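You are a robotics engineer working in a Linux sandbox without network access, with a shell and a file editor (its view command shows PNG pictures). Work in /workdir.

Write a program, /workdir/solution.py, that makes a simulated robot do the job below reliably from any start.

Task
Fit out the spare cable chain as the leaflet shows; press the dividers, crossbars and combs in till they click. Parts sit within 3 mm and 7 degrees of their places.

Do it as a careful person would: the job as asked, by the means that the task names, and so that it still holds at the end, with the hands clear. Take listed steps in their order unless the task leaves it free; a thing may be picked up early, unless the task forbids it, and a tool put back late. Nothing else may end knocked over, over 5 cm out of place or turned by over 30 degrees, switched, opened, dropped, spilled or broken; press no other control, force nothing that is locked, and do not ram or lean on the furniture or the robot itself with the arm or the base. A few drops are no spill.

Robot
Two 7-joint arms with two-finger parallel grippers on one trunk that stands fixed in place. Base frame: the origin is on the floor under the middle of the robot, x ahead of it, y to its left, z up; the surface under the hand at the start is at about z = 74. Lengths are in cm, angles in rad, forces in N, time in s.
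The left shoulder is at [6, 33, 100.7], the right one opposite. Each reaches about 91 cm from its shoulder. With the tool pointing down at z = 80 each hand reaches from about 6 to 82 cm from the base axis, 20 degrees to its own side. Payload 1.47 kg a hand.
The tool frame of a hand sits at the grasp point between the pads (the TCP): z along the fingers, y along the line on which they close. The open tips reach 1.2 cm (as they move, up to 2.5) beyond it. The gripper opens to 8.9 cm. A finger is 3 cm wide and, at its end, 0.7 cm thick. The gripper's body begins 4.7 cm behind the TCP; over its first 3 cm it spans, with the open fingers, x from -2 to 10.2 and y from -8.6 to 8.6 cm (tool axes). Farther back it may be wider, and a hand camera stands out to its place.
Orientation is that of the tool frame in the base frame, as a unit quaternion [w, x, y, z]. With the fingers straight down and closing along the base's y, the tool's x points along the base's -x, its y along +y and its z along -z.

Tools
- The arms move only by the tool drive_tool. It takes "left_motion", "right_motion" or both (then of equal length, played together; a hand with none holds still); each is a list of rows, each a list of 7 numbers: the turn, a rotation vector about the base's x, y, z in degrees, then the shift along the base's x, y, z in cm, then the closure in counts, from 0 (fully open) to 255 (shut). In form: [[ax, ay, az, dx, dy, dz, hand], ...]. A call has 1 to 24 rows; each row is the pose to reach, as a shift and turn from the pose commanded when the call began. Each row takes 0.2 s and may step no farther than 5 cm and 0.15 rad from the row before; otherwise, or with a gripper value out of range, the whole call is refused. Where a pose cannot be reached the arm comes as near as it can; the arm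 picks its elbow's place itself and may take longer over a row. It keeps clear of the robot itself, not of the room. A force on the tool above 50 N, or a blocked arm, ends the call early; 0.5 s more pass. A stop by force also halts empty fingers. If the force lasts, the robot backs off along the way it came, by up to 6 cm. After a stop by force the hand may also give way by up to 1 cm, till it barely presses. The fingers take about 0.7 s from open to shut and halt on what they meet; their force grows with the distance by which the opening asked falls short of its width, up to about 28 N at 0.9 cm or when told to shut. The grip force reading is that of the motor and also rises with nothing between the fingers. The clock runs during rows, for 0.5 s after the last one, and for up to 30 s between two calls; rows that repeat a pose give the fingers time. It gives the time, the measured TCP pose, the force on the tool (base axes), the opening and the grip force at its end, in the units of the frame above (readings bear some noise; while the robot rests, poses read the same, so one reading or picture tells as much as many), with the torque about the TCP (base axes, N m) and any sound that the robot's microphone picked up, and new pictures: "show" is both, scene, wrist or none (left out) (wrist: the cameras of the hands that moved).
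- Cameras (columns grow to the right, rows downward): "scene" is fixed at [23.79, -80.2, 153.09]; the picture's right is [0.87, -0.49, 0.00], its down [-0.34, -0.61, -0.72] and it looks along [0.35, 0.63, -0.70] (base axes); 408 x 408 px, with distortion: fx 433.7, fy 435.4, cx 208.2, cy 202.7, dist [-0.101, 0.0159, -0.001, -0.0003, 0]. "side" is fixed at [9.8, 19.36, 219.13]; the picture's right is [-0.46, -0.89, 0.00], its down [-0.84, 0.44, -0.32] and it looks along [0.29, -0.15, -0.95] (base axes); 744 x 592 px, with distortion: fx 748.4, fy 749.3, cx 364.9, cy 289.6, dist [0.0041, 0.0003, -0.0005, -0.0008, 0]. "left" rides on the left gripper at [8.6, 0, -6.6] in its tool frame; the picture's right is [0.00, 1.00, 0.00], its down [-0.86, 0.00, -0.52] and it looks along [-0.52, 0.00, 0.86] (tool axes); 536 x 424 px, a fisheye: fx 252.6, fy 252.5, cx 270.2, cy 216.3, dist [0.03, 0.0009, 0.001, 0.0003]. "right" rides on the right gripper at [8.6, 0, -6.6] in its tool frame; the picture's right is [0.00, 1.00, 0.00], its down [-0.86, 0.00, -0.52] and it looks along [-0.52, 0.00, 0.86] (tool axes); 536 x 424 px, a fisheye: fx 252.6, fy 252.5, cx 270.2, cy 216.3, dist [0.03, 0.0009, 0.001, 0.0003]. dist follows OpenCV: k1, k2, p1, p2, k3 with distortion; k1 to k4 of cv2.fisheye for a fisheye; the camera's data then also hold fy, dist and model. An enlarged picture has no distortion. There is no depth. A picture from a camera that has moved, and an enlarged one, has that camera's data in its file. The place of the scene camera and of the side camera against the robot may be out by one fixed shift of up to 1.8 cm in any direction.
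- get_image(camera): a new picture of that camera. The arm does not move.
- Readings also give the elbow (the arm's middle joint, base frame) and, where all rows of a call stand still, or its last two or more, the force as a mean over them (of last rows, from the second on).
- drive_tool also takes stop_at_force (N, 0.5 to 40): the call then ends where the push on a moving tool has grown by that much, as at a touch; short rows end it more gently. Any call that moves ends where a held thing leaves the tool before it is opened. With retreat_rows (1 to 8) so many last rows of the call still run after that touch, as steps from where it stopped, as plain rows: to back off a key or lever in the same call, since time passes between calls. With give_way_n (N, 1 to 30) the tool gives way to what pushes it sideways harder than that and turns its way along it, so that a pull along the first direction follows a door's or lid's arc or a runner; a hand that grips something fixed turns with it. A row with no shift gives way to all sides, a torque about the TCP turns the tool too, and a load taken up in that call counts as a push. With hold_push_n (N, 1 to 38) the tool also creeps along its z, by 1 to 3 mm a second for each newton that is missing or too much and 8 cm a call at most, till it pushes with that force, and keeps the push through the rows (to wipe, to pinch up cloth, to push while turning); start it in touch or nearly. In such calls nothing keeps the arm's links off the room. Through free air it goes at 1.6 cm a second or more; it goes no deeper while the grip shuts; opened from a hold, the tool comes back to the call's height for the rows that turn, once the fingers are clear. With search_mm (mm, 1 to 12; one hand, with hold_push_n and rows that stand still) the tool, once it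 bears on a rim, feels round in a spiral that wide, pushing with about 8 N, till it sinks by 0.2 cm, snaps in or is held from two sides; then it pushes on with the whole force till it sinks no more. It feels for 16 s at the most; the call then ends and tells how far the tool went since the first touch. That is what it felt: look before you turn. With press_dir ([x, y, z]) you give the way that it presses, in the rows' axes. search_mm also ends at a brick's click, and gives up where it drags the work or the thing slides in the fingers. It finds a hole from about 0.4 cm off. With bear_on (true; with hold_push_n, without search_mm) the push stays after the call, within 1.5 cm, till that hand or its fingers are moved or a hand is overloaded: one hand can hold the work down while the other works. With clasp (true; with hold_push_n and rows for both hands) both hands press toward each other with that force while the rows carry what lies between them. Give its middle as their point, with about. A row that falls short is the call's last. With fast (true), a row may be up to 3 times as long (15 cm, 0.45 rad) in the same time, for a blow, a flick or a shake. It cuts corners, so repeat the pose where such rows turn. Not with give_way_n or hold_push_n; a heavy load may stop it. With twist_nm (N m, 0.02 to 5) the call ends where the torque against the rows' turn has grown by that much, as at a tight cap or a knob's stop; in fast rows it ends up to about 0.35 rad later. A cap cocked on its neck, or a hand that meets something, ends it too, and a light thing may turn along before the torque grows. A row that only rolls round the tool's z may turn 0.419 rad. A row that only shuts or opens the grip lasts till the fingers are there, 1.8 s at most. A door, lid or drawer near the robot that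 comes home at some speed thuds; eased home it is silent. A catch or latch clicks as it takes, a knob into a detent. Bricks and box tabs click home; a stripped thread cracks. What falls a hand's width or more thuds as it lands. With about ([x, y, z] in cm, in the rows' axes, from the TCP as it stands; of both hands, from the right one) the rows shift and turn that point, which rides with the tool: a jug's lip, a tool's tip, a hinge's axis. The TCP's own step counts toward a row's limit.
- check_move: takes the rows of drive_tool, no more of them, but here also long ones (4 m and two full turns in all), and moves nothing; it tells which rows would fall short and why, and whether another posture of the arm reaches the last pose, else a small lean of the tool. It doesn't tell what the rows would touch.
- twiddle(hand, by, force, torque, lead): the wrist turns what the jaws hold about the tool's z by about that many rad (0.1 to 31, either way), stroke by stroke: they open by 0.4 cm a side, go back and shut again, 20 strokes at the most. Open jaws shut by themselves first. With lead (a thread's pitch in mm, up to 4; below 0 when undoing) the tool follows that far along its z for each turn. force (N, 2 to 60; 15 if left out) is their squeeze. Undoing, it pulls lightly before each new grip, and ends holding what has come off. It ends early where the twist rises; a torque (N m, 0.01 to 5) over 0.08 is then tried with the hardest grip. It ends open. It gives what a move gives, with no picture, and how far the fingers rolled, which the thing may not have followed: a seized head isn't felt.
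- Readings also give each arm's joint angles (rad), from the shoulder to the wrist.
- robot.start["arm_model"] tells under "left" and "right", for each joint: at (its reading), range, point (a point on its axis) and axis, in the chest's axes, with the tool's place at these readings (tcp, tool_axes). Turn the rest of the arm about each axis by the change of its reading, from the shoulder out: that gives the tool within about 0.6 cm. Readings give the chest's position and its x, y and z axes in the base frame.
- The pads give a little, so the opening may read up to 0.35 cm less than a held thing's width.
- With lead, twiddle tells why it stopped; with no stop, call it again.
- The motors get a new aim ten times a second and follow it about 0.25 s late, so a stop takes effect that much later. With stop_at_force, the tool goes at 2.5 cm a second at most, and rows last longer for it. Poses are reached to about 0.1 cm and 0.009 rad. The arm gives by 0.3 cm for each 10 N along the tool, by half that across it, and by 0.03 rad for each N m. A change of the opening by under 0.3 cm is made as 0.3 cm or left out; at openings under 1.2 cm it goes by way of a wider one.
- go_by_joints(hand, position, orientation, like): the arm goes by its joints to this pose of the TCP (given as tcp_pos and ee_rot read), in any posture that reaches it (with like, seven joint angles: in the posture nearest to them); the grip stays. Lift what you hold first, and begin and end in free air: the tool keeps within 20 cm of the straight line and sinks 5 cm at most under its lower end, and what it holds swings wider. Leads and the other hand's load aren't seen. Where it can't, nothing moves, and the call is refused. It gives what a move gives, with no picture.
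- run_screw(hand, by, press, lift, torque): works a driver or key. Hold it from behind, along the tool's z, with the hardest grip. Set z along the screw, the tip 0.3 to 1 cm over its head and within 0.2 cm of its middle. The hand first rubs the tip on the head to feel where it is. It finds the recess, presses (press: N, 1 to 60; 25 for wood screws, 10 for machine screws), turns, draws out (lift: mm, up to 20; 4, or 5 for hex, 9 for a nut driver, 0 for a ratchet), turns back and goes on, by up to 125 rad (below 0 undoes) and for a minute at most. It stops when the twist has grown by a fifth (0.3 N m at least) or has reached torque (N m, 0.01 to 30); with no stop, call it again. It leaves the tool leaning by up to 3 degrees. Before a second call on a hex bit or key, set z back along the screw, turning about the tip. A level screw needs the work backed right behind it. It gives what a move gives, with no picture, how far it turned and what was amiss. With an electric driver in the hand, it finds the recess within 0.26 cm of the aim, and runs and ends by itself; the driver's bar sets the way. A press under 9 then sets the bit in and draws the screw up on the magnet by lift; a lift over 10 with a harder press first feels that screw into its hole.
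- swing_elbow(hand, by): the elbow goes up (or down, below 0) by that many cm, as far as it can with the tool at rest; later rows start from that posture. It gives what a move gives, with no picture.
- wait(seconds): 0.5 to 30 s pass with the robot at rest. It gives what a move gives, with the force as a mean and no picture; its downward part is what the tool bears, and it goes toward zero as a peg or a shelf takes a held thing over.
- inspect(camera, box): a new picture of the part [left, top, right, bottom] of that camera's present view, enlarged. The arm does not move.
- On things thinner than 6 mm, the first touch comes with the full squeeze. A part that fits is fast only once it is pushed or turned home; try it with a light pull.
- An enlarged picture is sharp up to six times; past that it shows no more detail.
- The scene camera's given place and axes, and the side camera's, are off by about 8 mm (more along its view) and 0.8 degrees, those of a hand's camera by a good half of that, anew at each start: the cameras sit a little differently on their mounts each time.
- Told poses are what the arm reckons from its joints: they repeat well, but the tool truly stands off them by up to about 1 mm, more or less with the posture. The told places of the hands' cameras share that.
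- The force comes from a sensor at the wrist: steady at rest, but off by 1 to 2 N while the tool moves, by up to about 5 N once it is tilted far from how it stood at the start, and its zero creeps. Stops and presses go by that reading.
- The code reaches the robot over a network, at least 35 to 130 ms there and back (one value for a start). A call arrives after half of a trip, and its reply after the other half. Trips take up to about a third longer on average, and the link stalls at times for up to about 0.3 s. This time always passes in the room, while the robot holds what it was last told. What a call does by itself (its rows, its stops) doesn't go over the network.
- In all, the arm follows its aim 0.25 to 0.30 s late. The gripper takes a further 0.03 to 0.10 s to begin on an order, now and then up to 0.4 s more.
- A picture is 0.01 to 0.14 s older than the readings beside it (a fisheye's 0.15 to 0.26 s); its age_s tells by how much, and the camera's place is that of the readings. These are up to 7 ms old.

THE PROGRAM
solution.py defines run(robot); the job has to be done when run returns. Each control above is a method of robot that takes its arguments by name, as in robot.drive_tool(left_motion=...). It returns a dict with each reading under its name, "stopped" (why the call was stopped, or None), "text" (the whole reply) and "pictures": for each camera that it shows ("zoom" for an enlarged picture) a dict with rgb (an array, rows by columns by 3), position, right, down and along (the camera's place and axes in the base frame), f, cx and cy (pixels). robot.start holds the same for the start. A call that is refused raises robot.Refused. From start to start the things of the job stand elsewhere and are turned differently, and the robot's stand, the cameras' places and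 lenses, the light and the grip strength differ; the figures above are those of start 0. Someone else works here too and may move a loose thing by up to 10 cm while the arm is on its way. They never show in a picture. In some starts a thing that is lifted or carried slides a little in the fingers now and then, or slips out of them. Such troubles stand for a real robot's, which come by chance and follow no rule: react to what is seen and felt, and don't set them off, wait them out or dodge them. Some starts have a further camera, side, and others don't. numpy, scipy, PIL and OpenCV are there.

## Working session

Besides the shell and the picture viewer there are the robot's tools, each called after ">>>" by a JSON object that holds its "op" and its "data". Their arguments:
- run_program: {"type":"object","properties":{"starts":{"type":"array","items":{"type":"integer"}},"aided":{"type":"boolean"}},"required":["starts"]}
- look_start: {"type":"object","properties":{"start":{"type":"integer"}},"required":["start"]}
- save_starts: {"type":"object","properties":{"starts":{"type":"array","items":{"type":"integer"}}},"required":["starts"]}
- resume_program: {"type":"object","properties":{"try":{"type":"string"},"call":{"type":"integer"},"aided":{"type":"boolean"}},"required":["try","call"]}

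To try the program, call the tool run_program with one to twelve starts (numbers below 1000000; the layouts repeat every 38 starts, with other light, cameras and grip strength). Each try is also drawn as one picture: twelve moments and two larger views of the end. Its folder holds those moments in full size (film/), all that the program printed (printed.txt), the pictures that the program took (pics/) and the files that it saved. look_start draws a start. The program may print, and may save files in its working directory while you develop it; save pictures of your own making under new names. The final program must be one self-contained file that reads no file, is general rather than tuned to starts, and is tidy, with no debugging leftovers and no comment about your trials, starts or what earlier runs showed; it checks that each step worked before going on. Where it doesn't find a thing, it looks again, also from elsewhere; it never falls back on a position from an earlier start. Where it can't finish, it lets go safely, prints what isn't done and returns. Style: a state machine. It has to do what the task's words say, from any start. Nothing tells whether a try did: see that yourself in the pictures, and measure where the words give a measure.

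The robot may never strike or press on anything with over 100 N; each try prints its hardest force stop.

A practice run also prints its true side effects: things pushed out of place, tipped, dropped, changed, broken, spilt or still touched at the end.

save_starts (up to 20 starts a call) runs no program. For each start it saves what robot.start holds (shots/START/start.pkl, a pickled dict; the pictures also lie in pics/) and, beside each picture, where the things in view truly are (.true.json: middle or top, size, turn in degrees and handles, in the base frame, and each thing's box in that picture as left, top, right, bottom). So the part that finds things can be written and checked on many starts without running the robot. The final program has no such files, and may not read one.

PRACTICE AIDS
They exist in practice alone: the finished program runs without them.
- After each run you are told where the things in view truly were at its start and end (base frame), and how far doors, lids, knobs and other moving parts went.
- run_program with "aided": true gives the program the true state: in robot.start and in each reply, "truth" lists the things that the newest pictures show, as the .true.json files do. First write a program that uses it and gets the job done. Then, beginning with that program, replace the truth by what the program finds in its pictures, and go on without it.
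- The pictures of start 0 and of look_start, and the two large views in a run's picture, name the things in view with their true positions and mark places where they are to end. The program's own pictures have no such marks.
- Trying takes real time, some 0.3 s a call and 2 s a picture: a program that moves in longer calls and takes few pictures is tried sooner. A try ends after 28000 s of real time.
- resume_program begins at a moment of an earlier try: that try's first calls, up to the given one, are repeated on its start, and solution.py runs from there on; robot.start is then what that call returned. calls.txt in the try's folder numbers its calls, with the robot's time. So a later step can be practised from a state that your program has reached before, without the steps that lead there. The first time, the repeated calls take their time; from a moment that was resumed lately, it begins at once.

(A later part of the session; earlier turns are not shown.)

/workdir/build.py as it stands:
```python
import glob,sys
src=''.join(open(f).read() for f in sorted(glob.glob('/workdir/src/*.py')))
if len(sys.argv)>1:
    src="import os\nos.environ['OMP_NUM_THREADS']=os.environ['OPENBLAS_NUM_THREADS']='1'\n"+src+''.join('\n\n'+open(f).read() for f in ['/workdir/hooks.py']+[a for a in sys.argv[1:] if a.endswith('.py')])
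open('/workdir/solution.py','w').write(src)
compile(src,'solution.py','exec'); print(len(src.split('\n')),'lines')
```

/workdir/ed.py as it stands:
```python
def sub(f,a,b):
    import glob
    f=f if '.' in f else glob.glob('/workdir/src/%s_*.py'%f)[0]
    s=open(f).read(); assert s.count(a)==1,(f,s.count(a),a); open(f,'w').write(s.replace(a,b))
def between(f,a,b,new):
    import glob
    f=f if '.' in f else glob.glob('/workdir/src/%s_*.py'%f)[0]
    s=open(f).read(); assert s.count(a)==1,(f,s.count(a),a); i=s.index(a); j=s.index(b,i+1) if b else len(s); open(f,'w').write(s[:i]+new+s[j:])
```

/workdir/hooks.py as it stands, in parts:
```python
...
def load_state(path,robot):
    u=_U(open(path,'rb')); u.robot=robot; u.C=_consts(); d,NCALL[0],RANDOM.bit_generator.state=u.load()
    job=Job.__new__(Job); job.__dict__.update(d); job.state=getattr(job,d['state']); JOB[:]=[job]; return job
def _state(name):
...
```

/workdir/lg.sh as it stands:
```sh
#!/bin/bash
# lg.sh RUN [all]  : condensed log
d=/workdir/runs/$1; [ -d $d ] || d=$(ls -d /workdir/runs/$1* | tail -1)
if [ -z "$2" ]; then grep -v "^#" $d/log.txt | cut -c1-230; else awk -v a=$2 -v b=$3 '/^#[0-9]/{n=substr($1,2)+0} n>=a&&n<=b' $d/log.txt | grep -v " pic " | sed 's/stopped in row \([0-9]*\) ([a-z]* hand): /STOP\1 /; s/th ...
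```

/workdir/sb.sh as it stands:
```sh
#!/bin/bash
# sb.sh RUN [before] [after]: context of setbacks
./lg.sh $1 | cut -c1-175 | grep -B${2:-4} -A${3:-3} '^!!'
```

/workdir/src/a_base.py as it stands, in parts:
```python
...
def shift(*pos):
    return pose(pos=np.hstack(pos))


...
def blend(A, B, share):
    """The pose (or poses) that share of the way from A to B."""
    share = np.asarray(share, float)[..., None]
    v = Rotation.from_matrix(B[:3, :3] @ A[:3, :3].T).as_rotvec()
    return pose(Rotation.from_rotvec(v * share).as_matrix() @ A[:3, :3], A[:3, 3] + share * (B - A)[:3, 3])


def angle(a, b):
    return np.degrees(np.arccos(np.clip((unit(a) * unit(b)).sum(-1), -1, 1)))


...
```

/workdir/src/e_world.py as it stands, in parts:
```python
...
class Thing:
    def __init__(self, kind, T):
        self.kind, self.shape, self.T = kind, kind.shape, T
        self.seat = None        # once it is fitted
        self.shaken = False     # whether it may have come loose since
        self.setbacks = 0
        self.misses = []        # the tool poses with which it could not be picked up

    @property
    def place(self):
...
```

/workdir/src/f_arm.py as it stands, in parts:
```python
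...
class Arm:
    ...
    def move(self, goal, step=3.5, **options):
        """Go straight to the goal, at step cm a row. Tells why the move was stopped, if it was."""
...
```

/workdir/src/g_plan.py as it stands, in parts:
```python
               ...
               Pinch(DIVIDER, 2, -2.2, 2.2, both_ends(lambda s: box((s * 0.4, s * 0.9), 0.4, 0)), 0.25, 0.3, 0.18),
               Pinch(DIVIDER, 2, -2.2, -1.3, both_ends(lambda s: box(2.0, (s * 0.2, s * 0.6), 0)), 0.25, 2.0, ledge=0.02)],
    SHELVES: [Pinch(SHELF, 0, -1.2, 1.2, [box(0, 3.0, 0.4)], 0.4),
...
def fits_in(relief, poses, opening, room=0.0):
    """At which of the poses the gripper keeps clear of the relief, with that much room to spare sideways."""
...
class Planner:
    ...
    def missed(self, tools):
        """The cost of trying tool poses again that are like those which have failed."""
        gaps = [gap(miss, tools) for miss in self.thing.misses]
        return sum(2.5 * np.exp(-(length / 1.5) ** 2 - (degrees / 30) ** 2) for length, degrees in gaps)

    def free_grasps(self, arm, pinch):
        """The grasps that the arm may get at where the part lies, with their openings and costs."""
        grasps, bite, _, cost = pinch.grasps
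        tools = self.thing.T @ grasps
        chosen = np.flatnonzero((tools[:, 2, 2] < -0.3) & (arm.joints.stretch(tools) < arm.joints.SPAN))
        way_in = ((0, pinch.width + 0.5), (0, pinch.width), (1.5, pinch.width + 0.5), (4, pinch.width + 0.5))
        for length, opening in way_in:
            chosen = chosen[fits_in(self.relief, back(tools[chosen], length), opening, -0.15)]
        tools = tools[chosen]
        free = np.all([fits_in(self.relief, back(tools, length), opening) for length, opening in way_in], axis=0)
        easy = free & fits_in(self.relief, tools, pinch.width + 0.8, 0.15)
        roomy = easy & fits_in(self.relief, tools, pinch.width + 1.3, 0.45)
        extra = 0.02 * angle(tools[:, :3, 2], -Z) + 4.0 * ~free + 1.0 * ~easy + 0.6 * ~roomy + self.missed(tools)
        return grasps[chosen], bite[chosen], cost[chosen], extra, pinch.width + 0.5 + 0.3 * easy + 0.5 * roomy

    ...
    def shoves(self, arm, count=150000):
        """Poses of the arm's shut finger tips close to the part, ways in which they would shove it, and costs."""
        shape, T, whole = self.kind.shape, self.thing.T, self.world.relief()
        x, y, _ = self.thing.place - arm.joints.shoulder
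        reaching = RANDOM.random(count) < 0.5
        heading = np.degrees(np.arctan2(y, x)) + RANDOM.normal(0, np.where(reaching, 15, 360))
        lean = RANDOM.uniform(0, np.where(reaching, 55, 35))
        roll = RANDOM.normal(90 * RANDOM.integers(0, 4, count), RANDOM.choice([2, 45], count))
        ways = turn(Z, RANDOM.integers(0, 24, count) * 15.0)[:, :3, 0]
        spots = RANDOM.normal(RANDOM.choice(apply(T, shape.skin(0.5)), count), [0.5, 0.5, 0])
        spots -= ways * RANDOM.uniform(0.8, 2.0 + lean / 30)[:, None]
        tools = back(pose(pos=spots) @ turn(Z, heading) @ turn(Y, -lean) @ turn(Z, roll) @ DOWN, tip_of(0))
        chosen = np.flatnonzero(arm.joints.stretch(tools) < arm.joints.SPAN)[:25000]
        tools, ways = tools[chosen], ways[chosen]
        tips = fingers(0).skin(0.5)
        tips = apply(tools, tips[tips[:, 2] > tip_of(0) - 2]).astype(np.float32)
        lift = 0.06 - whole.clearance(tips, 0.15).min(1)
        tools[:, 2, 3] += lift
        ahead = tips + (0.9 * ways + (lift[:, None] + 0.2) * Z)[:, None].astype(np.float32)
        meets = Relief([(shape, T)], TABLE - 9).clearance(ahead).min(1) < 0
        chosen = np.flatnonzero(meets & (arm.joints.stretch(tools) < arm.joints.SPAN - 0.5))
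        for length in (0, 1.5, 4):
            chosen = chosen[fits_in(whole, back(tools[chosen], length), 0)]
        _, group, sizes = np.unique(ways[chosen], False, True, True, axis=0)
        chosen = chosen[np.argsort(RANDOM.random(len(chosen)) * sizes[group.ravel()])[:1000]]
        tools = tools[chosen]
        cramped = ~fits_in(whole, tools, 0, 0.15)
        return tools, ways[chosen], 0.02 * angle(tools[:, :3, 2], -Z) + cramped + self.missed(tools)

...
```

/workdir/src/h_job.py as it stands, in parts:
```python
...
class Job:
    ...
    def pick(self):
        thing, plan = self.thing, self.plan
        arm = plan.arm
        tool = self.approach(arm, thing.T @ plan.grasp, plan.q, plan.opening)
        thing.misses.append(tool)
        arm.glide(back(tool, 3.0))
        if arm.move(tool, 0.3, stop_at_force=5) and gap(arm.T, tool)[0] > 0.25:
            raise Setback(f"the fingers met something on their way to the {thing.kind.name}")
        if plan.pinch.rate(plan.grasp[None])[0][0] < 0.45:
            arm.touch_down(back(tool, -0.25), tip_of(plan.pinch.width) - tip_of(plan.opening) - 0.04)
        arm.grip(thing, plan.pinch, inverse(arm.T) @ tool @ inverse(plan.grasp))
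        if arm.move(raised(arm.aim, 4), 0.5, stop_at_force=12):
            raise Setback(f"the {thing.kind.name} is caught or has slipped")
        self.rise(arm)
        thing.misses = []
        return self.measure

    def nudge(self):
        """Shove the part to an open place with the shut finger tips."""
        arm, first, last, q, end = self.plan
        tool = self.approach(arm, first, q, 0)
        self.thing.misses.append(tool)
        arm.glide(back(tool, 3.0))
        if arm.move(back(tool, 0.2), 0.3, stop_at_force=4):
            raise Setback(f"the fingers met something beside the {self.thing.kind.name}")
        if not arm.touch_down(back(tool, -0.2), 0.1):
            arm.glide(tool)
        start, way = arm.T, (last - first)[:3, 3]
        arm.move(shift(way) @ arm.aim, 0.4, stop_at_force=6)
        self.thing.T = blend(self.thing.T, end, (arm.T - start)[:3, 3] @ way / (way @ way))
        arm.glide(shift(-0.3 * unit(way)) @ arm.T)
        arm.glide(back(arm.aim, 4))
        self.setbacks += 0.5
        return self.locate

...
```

```bash
cd /workdir && python - <<'EOF'
from ed import *
sub('g','0.25, 2.0, ledge=0.02','0.25, 3.0, ledge=0.02')
sub('e','''        self.misses = []        # the tool poses with which it could not be picked up
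''','''        self.misses = []        # the tool poses with which it could not be picked up
        self.jams = []          # the ways in which it could not be shoved
''')
sub('g','''        tools = tools[chosen]
        cramped = ~fits_in(whole, tools, 0, 0.15)
        return tools, ways[chosen], 0.02 * angle(tools[:, :3, 2], -Z) + cramped + self.missed(tools)
''','''        tools, ways = tools[chosen], ways[chosen]
        jammed = sum(8 * np.exp(-(angle(ways, jam) / 40) ** 2) for jam in self.thing.jams)
        cramped = ~fits_in(whole, tools, 0, 0.15)
        return tools, ways, 0.02 * angle(tools[:, :3, 2], -Z) + cramped + jammed + self.missed(tools)
''')
sub('h','''        arm.move(shift(way) @ arm.aim, 0.4, stop_at_force=6)
        self.thing.T = blend(self.thing.T, end, (arm.T - start)[:3, 3] @ way / (way @ way))
''','''        if arm.move(shift(way) @ arm.aim, 0.4, stop_at_force=6):
            self.thing.jams.append(way)
        self.thing.T = blend(self.thing.T, end, (arm.T - start)[:3, 3] @ way / (way @ way))
''')
sub('h','''        thing.misses = []
''','''        thing.misses, thing.jams = [], []
''')
sub('hooks.py',"    job=Job.__new__(Job);","    for t in d['world'].things: t.__dict__.setdefault('jams',[])\n    job=Job.__new__(Job);")
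EOF
python build.py dev; df -h /workdir | tail -1; du -sh runs
```

```text
2430 lines
/dev/vda        252G  6.9G   75G   9% /
5.2G	runs
```

>>> {"op": "run_program", "data": {"starts": [1,5,8,9,15,18,21,22,29,31,33,25], "aided": true}}

```text
start 1: the program ran to its end; ended at 1372 s after 1052 calls; force stops 0; side effects: none; picture: runs/026_start1/film.png
truly, at the start (base frame, cm): chain shelf middle [65.0, -27.2, 76.1], turned -106.0 degrees; chain shelf middle [63.2, -33.5, 76.1], turned -106.0 degrees; chain divider middle [40.1, -19.1, 74.4], turned 155.0 degrees; chain divider middle [73.8, -19.6, 74.4], turned 6.0 degrees; chain divider middle [55.5, -9.2, 75.4], turned 157.0 degrees; chain divider middle [40.3, -6.4, 74.4], turned -29.0 degrees; chain crossbar middle [50.1, 45.1, 74.7], turned 78.0 degrees; chain crossbar middle [40.4, 23.9, 74.7], turned 30.0 degrees; chain crossbar middle [64.9, 36.2, 74.7], turned -19.0 degrees; chain crossbar middle [73.3, 43.0, 74.7], turned -14.0 degrees; chain crossbar middle [52.3, 32.7, 74.7], turned 169.0 degrees; tie comb middle [74.4, 25.9, 74.6], turned -179.0 degrees; tie comb middle [53.9, 5.5, 75.8], turned -170.0 degrees; divider holder middle [57.6, -28.5, 74.9], turned -106.0 degrees
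truly, at the end (base frame, cm): chain shelf middle [56.6, -1.2, 77.4], turned 90.0 degrees; chain shelf middle [56.6, 11.2, 77.4], turned -90.0 degrees; chain divider middle [54.7, -1.2, 76.8], turned -90.0 degrees; chain divider middle [58.3, 11.2, 76.8], turned -90.0 degrees; chain divider middle [58.3, -1.2, 76.8], turned -90.0 degrees; chain divider middle [54.7, 11.2, 76.8], turned 90.0 degrees; chain crossbar middle [56.5, -7.4, 79.1], turned 90.0 degrees; chain crossbar middle [56.5, 17.4, 79.1], turned 90.0 degrees; chain crossbar middle [56.5, 5.0, 79.1], turned -90.0 degrees; chain crossbar middle [56.5, -1.2, 79.1], turned -90.0 degrees; chain crossbar middle [56.5, 11.2, 79.1], turned 90.0 degrees; tie comb middle [56.5, 23.7, 76.5], turned 90.0 degrees; tie comb middle [56.5, -13.7, 76.5], turned -90.0 degrees; divider holder middle [57.6, -28.5, 74.9], turned -106.0 degrees
pick: the divider is caught or has slipped
push: the divider does not click
locate: the divider is not where it was

start 5: the program ran to its end; ended at 1018 s after 792 calls; force stops 1, the hardest at 50 N; side effects: none; picture: runs/026_start5/film.png
truly, at the start (base frame, cm): chain shelf middle [71.8, -34.2, 76.1], turned -90.0 degrees; chain shelf middle [71.8, -40.8, 76.1], turned -90.0 degrees; chain divider middle [49.8, -49.6, 74.4], turned -99.0 degrees; chain divider middle [58.5, -23.7, 75.6], turned 152.0 degrees; chain divider middle [58.6, -54.4, 74.4], turned -99.0 degrees; chain divider middle [78.9, -49.7, 74.4], turned 36.0 degrees; chain crossbar middle [54.0, 32.0, 74.7], turned 129.0 degrees; chain crossbar middle [52.1, 17.2, 74.7], turned 128.0 degrees; chain crossbar middle [41.6, 3.2, 74.7], turned 21.0 degrees; chain crossbar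 middle [72.9, 22.2, 74.7], turned -34.0 degrees; chain crossbar middle [74.8, 35.1, 74.7], turned 67.0 degrees; tie comb middle [84.4, 24.7, 74.6], turned -40.0 degrees; tie comb middle [52.0, -24.7, 74.8], turned -160.0 degrees; divider holder middle [65.0, -37.5, 74.9], turned -90.0 degrees; comb holder middle [76.0, -5.0, 74.8], turned -90.0 degrees
truly, at the end (base frame, cm): chain shelf middle [61.5, 1.2, 77.4], turned 90.0 degrees; chain shelf middle [61.5, -11.2, 77.4], turned 90.0 degrees; chain divider middle [59.7, 1.2, 76.8], turned 90.0 degrees; chain divider middle [63.3, 1.2, 76.8], turned -90.0 degrees; chain divider middle [59.7, -11.2, 76.8], turned -90.0 degrees; chain divider middle [63.3, -11.2, 76.8], turned -90.0 degrees; chain crossbar middle [61.5, -5.0, 79.1], turned -90.0 degrees; chain crossbar middle [61.5, -11.2, 79.1], turned 90.0 degrees; chain crossbar middle [61.5, -17.4, 79.1], turned -90.0 degrees; chain crossbar middle [61.5, 1.2, 79.1], turned -90.0 degrees; chain crossbar middle [61.5, 7.4, 79.1], turned 90.0 degrees; tie comb middle [61.5, -23.7, 76.5], turned 90.0 degrees; tie comb middle [61.5, 13.7, 76.5], turned 91.0 degrees; divider holder middle [65.0, -37.5, 74.9], turned -90.0 degrees

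start 8: the program ran to its end; ended at 1030 s after 801 calls; force stops 0; side effects: none; picture: runs/026_start8/film.png
truly, at the start (base frame, cm): chain shelf middle [66.3, -20.7, 76.1], turned -90.0 degrees; chain shelf middle [66.3, -27.3, 76.1], turned -90.0 degrees; chain divider middle [77.7, -6.3, 74.4], turned 14.0 degrees; chain divider middle [55.9, -11.8, 75.5], turned -108.0 degrees; chain divider middle [42.3, -24.5, 74.4], turned -111.0 degrees; chain divider middle [35.9, -10.5, 74.4], turned -81.0 degrees; chain crossbar middle [36.8, 14.4, 74.7], turned -137.0 degrees; chain crossbar middle [82.5, 43.7, 74.7], turned 113.0 degrees; chain crossbar middle [60.7, 38.8, 74.7], turned -136.0 degrees; chain crossbar middle [63.9, 51.3, 74.7], turned 59.0 degrees; chain crossbar middle [43.8, 44.7, 74.7], turned -31.0 degrees; tie comb middle [69.9, 26.7, 74.6], turned -152.0 degrees; tie comb middle [65.3, -2.6, 74.8], turned 0.0 degrees; divider holder middle [59.5, -24.0, 74.9], turned -90.0 degrees; comb holder middle [71.0, 5.0, 74.8], turned -90.0 degrees
truly, at the end (base frame, cm): chain shelf middle [56.5, -1.2, 77.4], turned -90.0 degrees; chain shelf middle [56.5, 11.2, 77.4], turned -90.0 degrees; chain divider middle [54.7, -1.2, 76.8], turned -90.0 degrees; chain divider middle [58.3, 11.2, 76.8], turned -90.0 degrees; chain divider middle [58.3, -1.2, 76.8], turned 90.0 degrees; chain divider middle [54.7, 11.2, 76.8], turned -90.0 degrees; chain crossbar middle [56.5, -7.4, 79.1], turned 90.0 degrees; chain crossbar middle [56.5, 17.4, 79.1], turned 90.0 degrees; chain crossbar middle [56.5, 11.2, 79.1], turned -90.0 degrees; chain crossbar middle [56.5, -1.2, 79.1], turned 90.0 degrees; chain crossbar middle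 [56.5, 5.0, 79.1], turned -90.0 degrees; tie comb middle [56.5, -13.7, 76.5], turned -90.0 degrees; tie comb middle [56.5, 23.7, 76.5], turned -90.0 degrees; divider holder middle [59.5, -24.0, 74.9], turned -90.0 degrees

start 9: the program ran to its end; ended at 1223 s after 1022 calls; force stops 0; side effects: none; picture: runs/026_start9/film.png
truly, at the start (base frame, cm): chain shelf middle [72.6, -39.1, 76.1], turned -95.0 degrees; chain shelf middle [72.1, -45.7, 76.1], turned -95.0 degrees; chain divider middle [66.1, -7.2, 74.5], turned 40.0 degrees; chain divider middle [56.1, -25.3, 75.6], turned 154.0 degrees; chain divider middle [77.3, -22.4, 74.4], turned -11.0 degrees; chain divider middle [55.9, -54.1, 74.4], turned 137.0 degrees; chain crossbar middle [52.9, 20.2, 74.7], turned 13.0 degrees; chain crossbar middle [45.6, 25.1, 74.7], turned -159.0 degrees; chain crossbar middle [71.3, 12.7, 74.7], turned 175.0 degrees; chain crossbar middle [79.7, 23.8, 74.7], turned 32.0 degrees; chain crossbar middle [63.8, 27.0, 74.7], turned -53.0 degrees; tie comb middle [67.4, -27.6, 74.8], turned 0.0 degrees; tie comb middle [56.6, -1.4, 75.8], turned 66.0 degrees; divider holder middle [65.6, -41.9, 74.9], turned -95.0 degrees
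truly, at the end (base frame, cm): chain shelf middle [56.6, -3.8, 77.4], turned 90.0 degrees; chain shelf middle [56.6, -16.2, 77.4], turned 90.0 degrees; chain divider middle [54.7, -16.2, 76.8], turned -90.0 degrees; chain divider middle [58.3, -3.8, 76.8], turned -90.0 degrees; chain divider middle [58.3, -16.2, 76.8], turned -90.0 degrees; chain divider middle [54.7, -3.8, 76.8], turned -90.0 degrees; chain crossbar middle [56.5, -16.2, 79.1], turned 90.0 degrees; chain crossbar middle [56.5, -10.0, 79.1], turned -90.0 degrees; chain crossbar middle [56.5, -3.8, 79.1], turned -90.0 degrees; chain crossbar middle [56.5, -22.4, 79.1], turned 90.0 degrees; chain crossbar middle [56.5, 2.4, 79.1], turned -90.0 degrees; tie comb middle [56.5, -28.7, 76.5], turned -90.0 degrees; tie comb middle [56.5, 8.7, 76.5], turned -90.0 degrees; divider holder middle [65.6, -41.9, 74.9], turned -95.0 degrees
pick: the left arm was stopped: stopped in row 3 (left hand): the held thing left the tool; the commanded pose is now the measured one
carry: the left arm was stopped: stopped (left hand): the held thing left the tool; the commanded pose is now the measured one

start 15: the program ran to its end; ended at 1002 s after 830 calls; force stops 0; side effects: none; picture: runs/026_start15/film.png
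truly, at the start (base frame, cm): chain shelf middle [63.0, -37.7, 76.1], turned -79.0 degrees; chain shelf middle [64.2, -44.2, 76.1], turned -79.0 degrees; chain divider middle [43.2, -14.8, 74.4], turned -130.0 degrees; chain divider middle [80.1, -41.0, 74.4], turned -108.0 degrees; chain divider middle [60.9, -2.8, 75.6], turned 161.0 degrees; chain divider middle [62.7, -11.2, 75.6], turned -157.0 degrees; chain crossbar middle [58.0, 26.3, 74.7], turned -38.0 degrees; chain crossbar middle [84.3, 21.1, 74.7], turned 176.0 degrees; chain crossbar middle [71.3, 27.4, 74.7], turned -152.0 degrees; chain crossbar middle [38.8, 25.8, 74.7], turned -18.0 degrees; chain crossbar middle [61.4, 40.5, 74.7], turned 125.0 degrees; tie comb middle [41.9, 4.1, 74.6], turned -53.0 degrees; tie comb middle [75.8, -24.6, 74.6], turned 101.0 degrees; divider holder middle [56.9, -42.2, 74.9], turned -79.0 degrees
truly, at the end (base frame, cm): chain shelf middle [61.4, -11.2, 77.4], turned -90.0 degrees; chain shelf middle [61.5, 1.2, 77.4], turned -90.0 degrees; chain divider middle [59.7, 1.2, 76.8], turned 90.0 degrees; chain divider middle [63.3, -11.2, 76.8], turned 90.0 degrees; chain divider middle [59.7, -11.2, 76.8], turned 90.0 degrees; chain divider middle [63.3, 1.2, 76.8], turned 90.0 degrees; chain crossbar middle [61.5, 1.2, 79.1], turned -90.0 degrees; chain crossbar middle [61.5, -17.4, 79.1], turned -90.0 degrees; chain crossbar middle [61.5, -5.0, 79.1], turned 90.0 degrees; chain crossbar middle [61.5, -11.2, 79.1], turned -90.0 degrees; chain crossbar middle [61.5, 7.4, 79.1], turned 90.0 degrees; tie comb middle [61.5, 13.7, 76.5], turned -91.0 degrees; tie comb middle [61.5, -23.7, 76.5], turned -90.0 degrees; divider holder middle [56.9, -42.2, 74.9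], turned -79.0 degrees
pick: the fingers met something on their way to the divider
nudge: the fingers met something beside the crossbar

start 18: the program ran to its end; ended at 997 s after 772 calls; force stops 0; side effects: none; picture: runs/026_start18/film.png
truly, at the start (base frame, cm): chain shelf middle [73.5, -37.9, 76.1], turned -97.0 degrees; chain shelf middle [72.6, -44.4, 76.1], turned -97.0 degrees; chain divider middle [62.6, -16.4, 75.6], turned 104.0 degrees; chain divider middle [47.4, -25.0, 74.4], turned 43.0 degrees; chain divider middle [68.9, -26.6, 74.6], turned -127.0 degrees; chain divider middle [49.3, -43.9, 74.4], turned 87.0 degrees; chain crossbar middle [41.9, 23.8, 74.7], turned 8.0 degrees; chain crossbar middle [51.6, 20.0, 74.7], turned 87.0 degrees; chain crossbar middle [72.1, 37.6, 74.7], turned 40.0 degrees; chain crossbar middle [62.2, 25.2, 74.7], turned -176.0 degrees; chain crossbar middle [80.6, 22.2, 74.7], turned -162.0 degrees; tie comb middle [42.8, -1.7, 74.6], turned -52.0 degrees; tie comb middle [62.2, -6.1, 75.8], turned -12.0 degrees
truly, at the end (base frame, cm): chain shelf middle [61.4, 1.2, 77.4], turned 90.0 degrees; chain shelf middle [61.5, -11.2, 77.4], turned 90.0 degrees; chain divider middle [63.3, 1.2, 76.8], turned -90.0 degrees; chain divider middle [59.7, 1.2, 76.8], turned -90.0 degrees; chain divider middle [63.3, -11.2, 76.8], turned -90.0 degrees; chain divider middle [59.7, -11.2, 76.8], turned 90.0 degrees; chain crossbar middle [61.5, -11.2, 79.1], turned -90.0 degrees; chain crossbar middle [61.5, 1.2, 79.1], turned 90.0 degrees; chain crossbar middle [61.5, -5.0, 79.1], turned 90.0 degrees; chain crossbar middle [61.5, 7.4, 79.1], turned -90.0 degrees; chain crossbar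 middle [61.5, -17.4, 79.1], turned -90.0 degrees; tie comb middle [61.5, 13.7, 76.5], turned 90.0 degrees; tie comb middle [61.5, -23.7, 76.5], turned -90.0 degrees; divider holder middle [66.3, -40.3, 74.9], turned -97.0 degrees

start 21: the program ran to its end; ended at 1217 s after 1001 calls; force stops 0; side effects: none; picture: runs/026_start21/film.png
truly, at the start (base frame, cm): chain shelf middle [81.0, -38.2, 76.1], turned -107.0 degrees; chain shelf middle [79.1, -44.5, 76.1], turned -107.0 degrees; chain divider middle [53.5, -22.6, 74.7], turned 9.0 degrees; chain divider middle [56.5, -28.6, 74.4], turned -26.0 degrees; chain divider middle [51.9, -2.2, 74.4], turned 172.0 degrees; chain divider middle [48.7, -11.6, 74.4], turned 98.0 degrees; chain crossbar middle [58.4, 21.4, 74.7], turned 76.0 degrees; chain crossbar middle [41.4, 12.5, 74.7], turned 103.0 degrees; chain crossbar middle [46.1, 24.5, 74.7], turned 6.0 degrees; chain crossbar middle [67.7, 36.0, 74.7], turned 32.0 degrees; chain crossbar middle [75.1, 17.5, 74.7], turned -24.0 degrees; tie comb middle [81.3, 27.9, 74.6], turned -65.0 degrees; tie comb middle [63.2, -17.8, 75.8], turned 3.0 degrees; divider holder middle [73.6, -39.3, 74.9], turned -107.0 degrees
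truly, at the end (base frame, cm): 
pick: the jaws shut to 0.3 cm on the divider, not to 0.9
pick: the fingers met something on their way to the crossbar
push: no way to press the divider
push: no way to press the divider
locate: the divider is not where it was
locate: the divider is not where it was
Not done: 2 x divider
Not done: 1 x crossbar
Not done: 2 x comb

start 22: the program ran to its end; ended at 1012 s after 811 calls; force stops 0; side effects: none; picture: runs/026_start22/film.png
truly, at the start (base frame, cm): chain shelf middle [62.9, -28.1, 76.1], turned -92.0 degrees; chain shelf middle [62.8, -34.7, 76.1], turned -92.0 degrees; chain divider middle [43.5, -32.8, 75.2], turned 48.0 degrees; chain divider middle [73.4, -28.7, 74.4], turned 99.0 degrees; chain divider middle [54.4, 7.8, 75.7], turned 34.0 degrees; chain divider middle [38.0, -19.9, 74.4], turned -4.0 degrees; chain crossbar middle [88.9, 36.7, 74.7], turned -73.0 degrees; chain crossbar middle [36.4, 30.7, 74.7], turned -142.0 degrees; chain crossbar middle [41.1, 8.2, 74.7], turned 37.0 degrees; chain crossbar middle [61.9, 37.0, 74.7], turned 174.0 degrees; chain crossbar middle [73.3, 28.1, 74.7], turned 155.0 degrees; tie comb middle [65.8, -17.1, 74.6], turned 3.0 degrees; tie comb middle [41.9, -7.8, 74.6], turned 77.0 degrees; divider holder middle [56.0, -31.2, 74.9], turned -92.0 degrees
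truly, at the end (base frame, cm): chain shelf middle [56.6, -1.2, 77.4], turned -90.0 degrees; chain shelf middle [56.5, 11.2, 77.4], turned 90.0 degrees; chain divider middle [54.7, 11.2, 76.8], turned 90.0 degrees; chain divider middle [54.7, -1.2, 76.8], turned 90.0 degrees; chain divider middle [58.3, 11.2, 76.8], turned -90.0 degrees; chain divider middle [58.3, -1.2, 76.8], turned 90.0 degrees; chain crossbar middle [56.5, -1.2, 79.1], turned 90.0 degrees; chain crossbar middle [56.5, 17.4, 79.1], turned -90.0 degrees; chain crossbar middle [56.5, 5.0, 79.1], turned 90.0 degrees; chain crossbar middle [56.5, 11.2, 79.1], turned 90.0 degrees; chain crossbar middle [56.5, -7.4, 79.1], turned 90.0 degrees; tie comb middle [56.5, -13.7, 76.5], turned -90.0 degrees; tie comb middle [56.5, 23.7, 76.5], turned -90.0 degrees; divider holder middle [56.0, -31.2, 74.9], turned -92.0 degrees

start 29: the program ran to its end; ended at 1102 s after 906 calls; force stops 1, the hardest at 50 N; side effects: none; picture: runs/026_start29/film.png
truly, at the start (base frame, cm): chain shelf middle [64.8, -16.0, 76.1], turned -90.0 degrees; chain shelf middle [64.7, -22.6, 76.1], turned -90.0 degrees; chain divider middle [53.4, -5.3, 75.6], turned 9.0 degrees; chain divider middle [34.1, -3.2, 74.4], turned -37.0 degrees; chain divider middle [47.6, 7.1, 74.7], turned -34.0 degrees; chain divider middle [75.3, -13.5, 74.4], turned -30.0 degrees; chain crossbar middle [64.8, 47.6, 74.7], turned -149.0 degrees; chain crossbar middle [74.4, 34.4, 74.7], turned -77.0 degrees; chain crossbar middle [91.8, 39.9, 74.7], turned 90.0 degrees; chain crossbar middle [42.2, 34.4, 74.7], turned -146.0 degrees; chain crossbar middle [51.7, 39.0, 74.7], turned -157.0 degrees; tie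 comb middle [45.3, -2.0, 74.8], turned 168.0 degrees; tie comb middle [65.8, 24.5, 74.9], turned 0.0 degrees; divider holder middle [58.0, -19.3, 74.9], turned -90.0 degrees; comb holder middle [71.0, 10.0, 74.8], turned -90.0 degrees
truly, at the end (base frame, cm): chain shelf middle [56.5, 16.2, 77.4], turned -90.0 degrees; chain shelf middle [56.5, 3.8, 77.4], turned -90.0 degrees; chain divider middle [58.3, 16.2, 76.8], turned 90.0 degrees; chain divider middle [58.3, 3.8, 76.8], turned -90.0 degrees; chain divider middle [54.7, 3.8, 76.8], turned 90.0 degrees; chain divider middle [54.7, 16.2, 76.8], turned -90.0 degrees; chain crossbar middle [56.5, 3.8, 79.1], turned -90.0 degrees; chain crossbar middle [56.5, 22.4, 79.1], turned -90.0 degrees; chain crossbar middle [56.5, 10.0, 79.1], turned -90.0 degrees; chain crossbar middle [56.5, -2.4, 79.1], turned -90.0 degrees; chain crossbar middle [56.5, 16.2, 79.1], turned -90.0 degrees; tie comb middle [56.5, 28.7, 76.5], turned -90.0 degrees; tie comb middle [56.5, -8.7, 76.5], turned -90.0 degrees; divider holder middle [58.0, -19.3, 74.9], turned -90.0 degrees
pick: the jaws shut to 0.0 cm on the divider, not to 0.9
pick: the jaws shut to 0.0 cm on the divider, not to 0.9
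pick: the jaws shut to 0.0 cm on the divider, not to 0.9
pick: the jaws shut to 0.0 cm on the divider, not to 0.9

start 31: the program ran to its end; ended at 830 s after 654 calls; force stops 0; side effects: none; picture: runs/026_start31/film.png
truly, at the start (base frame, cm): chain shelf middle [72.1, -19.8, 76.1], turned -91.0 degrees; chain shelf middle [72.1, -26.4, 76.1], turned -91.0 degrees; chain divider middle [43.5, 13.3, 74.4], turned -178.0 degrees; chain divider middle [58.1, -34.6, 74.4], turned -147.0 degrees; chain divider middle [48.4, -21.3, 74.4], turned 141.0 degrees; chain divider middle [59.5, 8.7, 75.5], turned -1.0 degrees; chain crossbar middle [91.7, 41.6, 74.7], turned 49.0 degrees; chain crossbar middle [70.9, 32.8, 74.7], turned 124.0 degrees; chain crossbar middle [42.8, 47.2, 74.7], turned 58.0 degrees; chain crossbar middle [39.0, 23.1, 74.7], turned 26.0 degrees; chain crossbar middle [66.9, 51.1, 74.7], turned 151.0 degrees; tie comb middle [56.1, 37.6, 74.6], turned 28.0 degrees; tie comb middle [34.3, 5.0, 74.6], turned -91.0 degrees; divider holder middle [65.3, -23.0, 74.9], turned -91.0 degrees; comb holder middle [71.0, 10.0, 74.8], turned -90.0 degrees
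truly, at the end (base frame, cm): chain shelf middle [56.6, 16.2, 77.4], turned 90.0 degrees; chain shelf middle [56.5, 3.8, 77.4], turned -90.0 degrees; chain divider middle [58.3, 3.8, 76.8], turned -90.0 degrees; chain divider middle [54.7, 3.8, 76.8], turned -90.0 degrees; chain divider middle [54.7, 16.2, 76.8], turned 90.0 degrees; chain divider middle [58.3, 16.2, 76.8], turned -90.0 degrees; chain crossbar middle [89.7, 41.4, 74.7], turned 49.0 degrees; chain crossbar middle [70.9, 32.8, 74.7], turned 124.0 degrees; chain crossbar middle [56.5, 22.4, 79.1], turned 90.0 degrees; chain crossbar middle [56.5, -2.4, 79.1], turned 90.0 degrees; chain crossbar middle [56.5, 10.0, 79.1], turned 90.0 degrees; tie comb middle [56.1, 37.6, 74.6], turned 28.0 degrees; tie comb middle [34.3, 5.0, 74.6], turned -91.0 degrees; divider holder middle [65.3, -23.0, 74.9], turned -91.0 degrees
hand_over: the left arm finds no free way
hand_over: the left arm finds no free way
hand_over: the left arm finds no free way
lay: the left arm finds no free way
lay: the left arm finds no free way
hand_over: the left arm finds no free way
hand_over: the left arm finds no free way
hand_over: the left arm finds no free way
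lay: the left arm finds no free way
lay: the left arm finds no free way
hand_over: the left arm finds no free way
hand_over: the left arm finds no free way
hand_over: the left arm finds no free way
lay: the left arm finds no free way
lay: the left arm finds no free way
hand_over: the left arm finds no free way
lay: the left arm finds no free way
lay: the left arm finds no free way
Not done: 2 x crossbar
Not done: 2 x comb

start 33: the program ran to its end; ended at 1226 s after 984 calls; force stops 0; side effects: none; picture: runs/026_start33/film.png
truly, at the start (base frame, cm): chain shelf middle [69.9, -22.9, 76.1], turned -82.0 degrees; chain shelf middle [70.9, -29.4, 76.1], turned -82.0 degrees; chain divider middle [80.7, -24.3, 74.4], turned -65.0 degrees; chain divider middle [64.0, -0.7, 75.6], turned -47.0 degrees; chain divider middle [74.5, -37.9, 74.4], turned 154.0 degrees; chain divider middle [51.8, -33.0, 75.2], turned 67.0 degrees; chain crossbar middle [44.8, 10.0, 74.7], turned -119.0 degrees; chain crossbar middle [46.9, 29.3, 74.7], turned 18.0 degrees; chain crossbar middle [59.8, 37.0, 74.7], turned 0.0 degrees; chain crossbar middle [66.4, 37.0, 74.7], turned -26.0 degrees; chain crossbar middle [75.3, 37.4, 74.7], turned 14.0 degrees; tie comb middle [85.0, 36.2, 74.6], turned 175.0 degrees; tie comb middle [63.8, 10.3, 75.8], turned 14.0 degrees; divider holder middle [63.7, -27.2, 74.9], turned -82.0 degrees; comb holder middle [76.0, 5.0, 74.8], turned -90.0 degrees
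truly, at the end (base frame, cm): chain shelf middle [61.6, 11.2, 77.4], turned -90.0 degrees; chain shelf middle [61.5, -1.2, 77.4], turned -90.0 degrees; chain divider middle [59.7, 11.2, 76.8], turned -90.0 degrees; chain divider middle [63.3, 11.2, 76.8], turned -90.0 degrees; chain divider middle [63.3, -1.2, 76.8], turned -90.0 degrees; chain divider middle [59.7, -1.2, 76.8], turned -90.0 degrees; chain crossbar middle [61.5, -7.4, 79.1], turned -90.0 degrees; chain crossbar middle [61.5, 5.0, 79.1], turned 90.0 degrees; chain crossbar middle [61.5, 11.2, 79.1], turned -90.0 degrees; chain crossbar middle [61.5, -1.2, 79.1], turned -90.0 degrees; chain crossbar middle [61.5, 17.4, 79.1], turned 90.0 degrees; tie comb middle [61.5, -13.7, 76.5], turned 90.0 degrees; tie comb middle [61.5, 23.7, 76.5], turned -90.0 degrees; divider holder middle [63.7, -27.2, 74.9], turned -82.0 degrees
pick: the fingers met something on their way to the divider
locate: the divider is not where it was
pick: the comb is caught or has slipped

start 25: the program ran to its end; ended at 1034 s after 809 calls; force stops 0; side effects: none; picture: runs/026_start25/film.png
truly, at the start (base frame, cm): chain shelf middle [74.2, -37.7, 76.1], turned -98.0 degrees; chain shelf middle [73.2, -44.2, 76.1], turned -98.0 degrees; chain divider middle [47.7, -10.0, 74.4], turned 102.0 degrees; chain divider middle [36.4, -37.1, 74.4], turned 9.0 degrees; chain divider middle [40.5, -10.1, 74.4], turned -179.0 degrees; chain divider middle [46.6, -20.5, 74.4], turned -154.0 degrees; chain crossbar middle [55.9, 30.7, 74.7], turned 4.0 degrees; chain crossbar middle [48.9, -2.7, 74.7], turned -23.0 degrees; chain crossbar middle [37.5, 4.7, 74.7], turned -160.0 degrees; chain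 crossbar middle [45.7, 23.6, 74.7], turned -65.0 degrees; chain crossbar middle [67.4, 35.7, 74.7], turned 89.0 degrees; tie comb middle [69.7, 23.8, 74.6], turned 144.0 degrees; tie comb middle [61.9, -25.8, 75.6], turned -90.0 degrees; divider holder middle [67.0, -40.0, 74.9], turned -98.0 degrees; comb holder middle [76.0, -5.0, 74.8], turned -90.0 degrees
truly, at the end (base frame, cm): chain shelf middle [61.4, -11.2, 77.4], turned -90.0 degrees; chain shelf middle [61.4, 1.2, 77.4], turned 90.0 degrees; chain divider middle [59.7, -11.2, 76.8], turned -90.0 degrees; chain divider middle [59.7, 1.2, 76.8], turned -90.0 degrees; chain divider middle [63.3, 1.2, 76.8], turned 90.0 degrees; chain divider middle [63.3, -11.2, 76.8], turned -90.0 degrees; chain crossbar middle [61.5, 1.2, 79.1], turned 90.0 degrees; chain crossbar middle [61.5, -11.2, 79.1], turned -90.0 degrees; chain crossbar middle [61.5, -17.4, 79.1], turned 90.0 degrees; chain crossbar middle [61.5, -5.0, 79.1], turned -90.0 degrees; chain crossbar middle [61.5, 7.4, 79.1], turned 90.0 degrees; tie comb middle [61.5, -23.7, 76.5], turned 90.0 degrees; tie comb middle [61.5, 13.7, 76.5], turned -90.0 degrees; divider holder middle [67.0, -40.0, 74.9], turned -98.0 degrees
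pick: the fingers met something on their way to the crossbar
locate: the crossbar is not where it was
```

```bash
cd /workdir && grep -B7 -A2 "50" runs/026_start5/log.txt | grep -B7 -A3 -i "stopped.*[0-9] N\|overload\|above" | head -0; for r in 5 29; do grep -n "stopped in" runs/026_start$r/log.txt | grep -v "changed by as much" | cut -c1-330; done; ./sb.sh 026_start31 6 1 | head -16; grep -m3 -A1 REFUSED runs/026_start31/log.txt | cut -c1-400
```

```text
561:#485 615 drive l 1 {'hold_push_n': 8, 'search_mm': 5, 'press_dir': [0, 0, -1]} [61.31, 7.38, 81.13] F [-0.1, -0.1, 0.9] w 2.15 27.8 stopped in row 1 (left hand): it sank and bears again, or is held from two sides; the commanded pose is now the measured one the left tool went since the first touch: [-0.23, 0.03, -0.57]
937:#784 1009 drive l 1  [60.32, 13.7, 79.09] F [-0.4, -0.3, 0.2] w 1.2 28.6 stopped in row 1 (left hand): the force on the tool passed its limit at 50 N (the readings are from after the stop); the commanded pose is now the measured one heard: snap stops so far: 1, the hardest at 50 N
79:#89 92 drive r 2  [54.47, -3.63, 78.83] F [0.1, 0.1, 1.5] w 0.0 16.9 stopped in row 2 (right hand): the force on the tool passed its limit at 50 N (the readings are from after the stop); the commanded pose is now the measured one stops so far: 1, the hardest at 50 N
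360:#290 346 drive l 2  [46.96, 9.08, 77.73] F [-0.4, 0.0, 1.7] w 0.0 18.6 stopped in row 2 (left hand): the held thing left the tool; the commanded pose is now the measured one stops so far: 1, the hardest at 50 N
    pick left pass pinch0 cost 8.4 gap 1.3 tilt 60 bite 1.13 (0.2s)
== pick crossbar call 554 cpu 51 setbacks 0
    verify 0.79 n200 d[ 0.09  0.05 -0.07] r[ 0.3  0.5 -0.1] truth-d [-0.03 -0.01  0.08] tilt 0 (0.0s)
== measure crossbar call 564 cpu 51 setbacks 0
    see 0.93 n165 d[-0.01 -0.    0.19] r[ 0.3  0.  -0. ] hold [ 1.41 -0.03  6.79] truth-d [-0.06  0.15  0.13] tilt 0 (0.0s)
== hand_over crossbar call 566 cpu 52 setbacks 0
!! hand_over: the left arm finds no free way
== recover crossbar call 566 cpu 52 setbacks 1
== measure crossbar call 566 cpu 52 setbacks 1
    see 0.94 n166 d[-0.01  0.    0.19] r[ 0.3  0.  -0. ] hold [ 1.41 -0.03  6.79] truth-d [-0.05  0.15  0.13] tilt 0 (0.0s)
== hand_over crossbar call 567 cpu 52 setbacks 1
!! hand_over: the left arm finds no free way
== recover crossbar call 567 cpu 52 setbacks 2
== measure crossbar call 567 cpu 52 setbacks 2
    see 0.95 n166 d[-0.01  0.    0.19] r[ 0.3  0.  -0. ] hold [ 1.41 -0.03  6.79] truth-d [-0.05  0.15  0.13] tilt 0 (0.0s)
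== hand_over crossbar call 568 cpu 52 setbacks 2
```

```bash
cd /workdir && ./lg.sh 026_start21 | grep -v -E "refit|== (align|insert|carry|let_go|choose|locate|decide|measure)" | cut -c1-160 | awk '/fingers met/{f=1} f' | head -70
```

```text
!! pick: the fingers met something on their way to the crossbar
== recover crossbar call 683 cpu 62 setbacks 1
    relocate True 0.62 d[-4.28  3.78  0.03] r[-94.1 153.4   0. ] at [63.4  39.74 74.71] tilt 180 truth-d [-0.2   0.46 -0.01] tilt 0 (0.6s)
    pick left pass pinch0 cost 4.2 gap 1.3 tilt 0 bite 0.50 (1.2s)
== pick crossbar call 693 cpu 64 setbacks 1
    verify 0.52 n246 d[ 0.06  0.07 -0.  ] r[0.1 0.  0.1] truth-d [-0.26  0.39 -0.01] tilt 0 (0.0s)
    see 0.76 n179 d[-0.42  0.04 -0.62] r[-0.7  0.3  0.1] hold [ 3.75 -0.03  1.26] truth-d [-0.02  0.02 -0.7 ] tilt 0 (0.1s)
== hand_over crossbar call 706 cpu 65 setbacks 1
    see 0.71 n180 d[-0.01  0.03  0.  ] r[ 0.8 -0.   0.1] hold [3.74 0.   1.26] truth-d [-0.02 -0.64  0.02] tilt 90 (0.1s)
    see 0.79 n151 d[ 0.   -0.01  0.01] r[-0.1  0.  -0. ] hold [ 0.   -0.01  2.47] truth-d [-0.04 -0.72 -0.  ] tilt 90 (0.1s)
    see 0.85 n151 d[-0.05 -0.01 -0.01] r[0.2 0.5 0. ] hold [-0.05 -0.01  2.45] truth-d [ 0.01 -0.02  0.75] tilt 179 (0.1s)
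== press crossbar call 735 cpu 66 setbacks 1
== check crossbar call 746 cpu 66 setbacks 1
    verify 0.91 n190 d[ 0.01 -0.01  0.1 ] r[ 0.   0.5 -0.1]  (0.1s)
== revisit crossbar call 749 cpu 66 setbacks 0
    verify 0.82 n205 d[ 0.02 -0.    0.03] r[-0.1 -0.  -0. ]  (0.0s)
== push crossbar call 756 cpu 66 setbacks 0
    verify 0.81 n222 d[ 0.01 -0.05 -0.02] r[ 0.5  0.1 -0. ]  (0.0s)
== check crossbar call 774 cpu 66 setbacks 0
    verify 0.84 n222 d[ 0.02 -0.05 -0.05] r[ 0.8 -0.1 -0. ]  (0.0s)
== revisit crossbar call 777 cpu 66 setbacks 0
    verify 0.83 n219 d[-0.   -0.06 -0.01] r[ 0.1 -0.  -0.1]  (0.0s)
== push crossbar call 784 cpu 67 setbacks 0
    verify 0.90 n222 d[ 0.05 -0.1  -0.06] r[ 0.6 -0.   0. ]  (0.0s)
== check crossbar call 803 cpu 67 setbacks 0
    verify 0.90 n220 d[ 0.01 -0.04 -0.06] r[ 0.9  0.  -0. ]  (0.0s)
== revisit divider call 806 cpu 67 setbacks 0
    verify 0.85 n116 d[ 0.01  0.07 -0.12] r[ 0.1 -0.1 -0.1]  (0.0s)
== push divider call 813 cpu 67 setbacks 0
!! push: no way to press the divider
== recover divider call 813 cpu 67 setbacks 1
== revisit divider call 813 cpu 67 setbacks 1
    verify 0.91 n138 d[ 0.06 -0.04  0.13] r[ 0.2 -0.  -0.3]  (0.0s)
== push divider call 820 cpu 67 setbacks 1
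!! push: no way to press the divider
== recover divider call 820 cpu 67 setbacks 2
    relocate False 0.77 d[0. 0. 0.] r[0. 0. 0.] at [ 63.27 -11.19  76.74] tilt 0  (0.4s)
    relocate False 0.77 d[0. 0. 0.] r[0. 0. 0.] at [ 63.27 -11.19  76.74] tilt 0  (0.4s)
    update ('[61.55 -5.03 73.98] r[-0.1  0.  -0. ]', 16, '') (3.7s)
!! locate: the divider is not where it was
== recover divider call 833 cpu 72 setbacks 3
    relocate False 0.79 d[0. 0. 0.] r[0. 0. 0.] at [ 59.67 -11.19  76.74] tilt 0  (0.3s)
    relocate False 0.79 d[0. 0. 0.] r[0. 0. 0.] at [ 59.67 -11.19  76.74] tilt 0  (0.3s)
    update ('[61.55 -5.03 73.99] r[-0.  0. -0.]', 15, '') (0.6s)
!! locate: the divider is not where it was
== recover divider call 846 cpu 74 setbacks 4
== survey divider call 846 cpu 74 setbacks 4
    update ('[61.55 -5.03 73.99] r[-0.  0. -0.]', 14, 'leafl [95.3 -5.8 74. ] 0.74 | divid [ 73.6 -39.3  74. ] 0.81 | comb  [76.1 -5.1 74. ] 0.52 | comb [81.3 2
== survey  call 896 cpu 75 setbacks 4
    update ('[61.55 -5.03 73.99] r[-0.  0. -0.]', 14, 'leafl [95.3 -5.8 74. ] 0.74 | divid [ 73.6 -39.3  74. ] 0.81 | comb  [76.1 -5.1 74. ] 0.52 | comb [81.3 2
== survey  call 946 cpu 77 setbacks 4
    update ('[61.55 -5.03 73.99] r[-0.  0. -0.]', 14, 'leafl [95.3 -5.8 74. ] 0.74 | divid [ 73.6 -39.3  74. ] 0.81 | comb  [76.1 -5.1 74. ] 0.52 | comb [81.3 2
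== finish  call 996 cpu 78 setbacks 4
!! Not done: 2 x divider
!! Not done: 1 x crossbar
!! Not done: 2 x comb
END cpu 78 calls 997 pics 246 clicks 8
```

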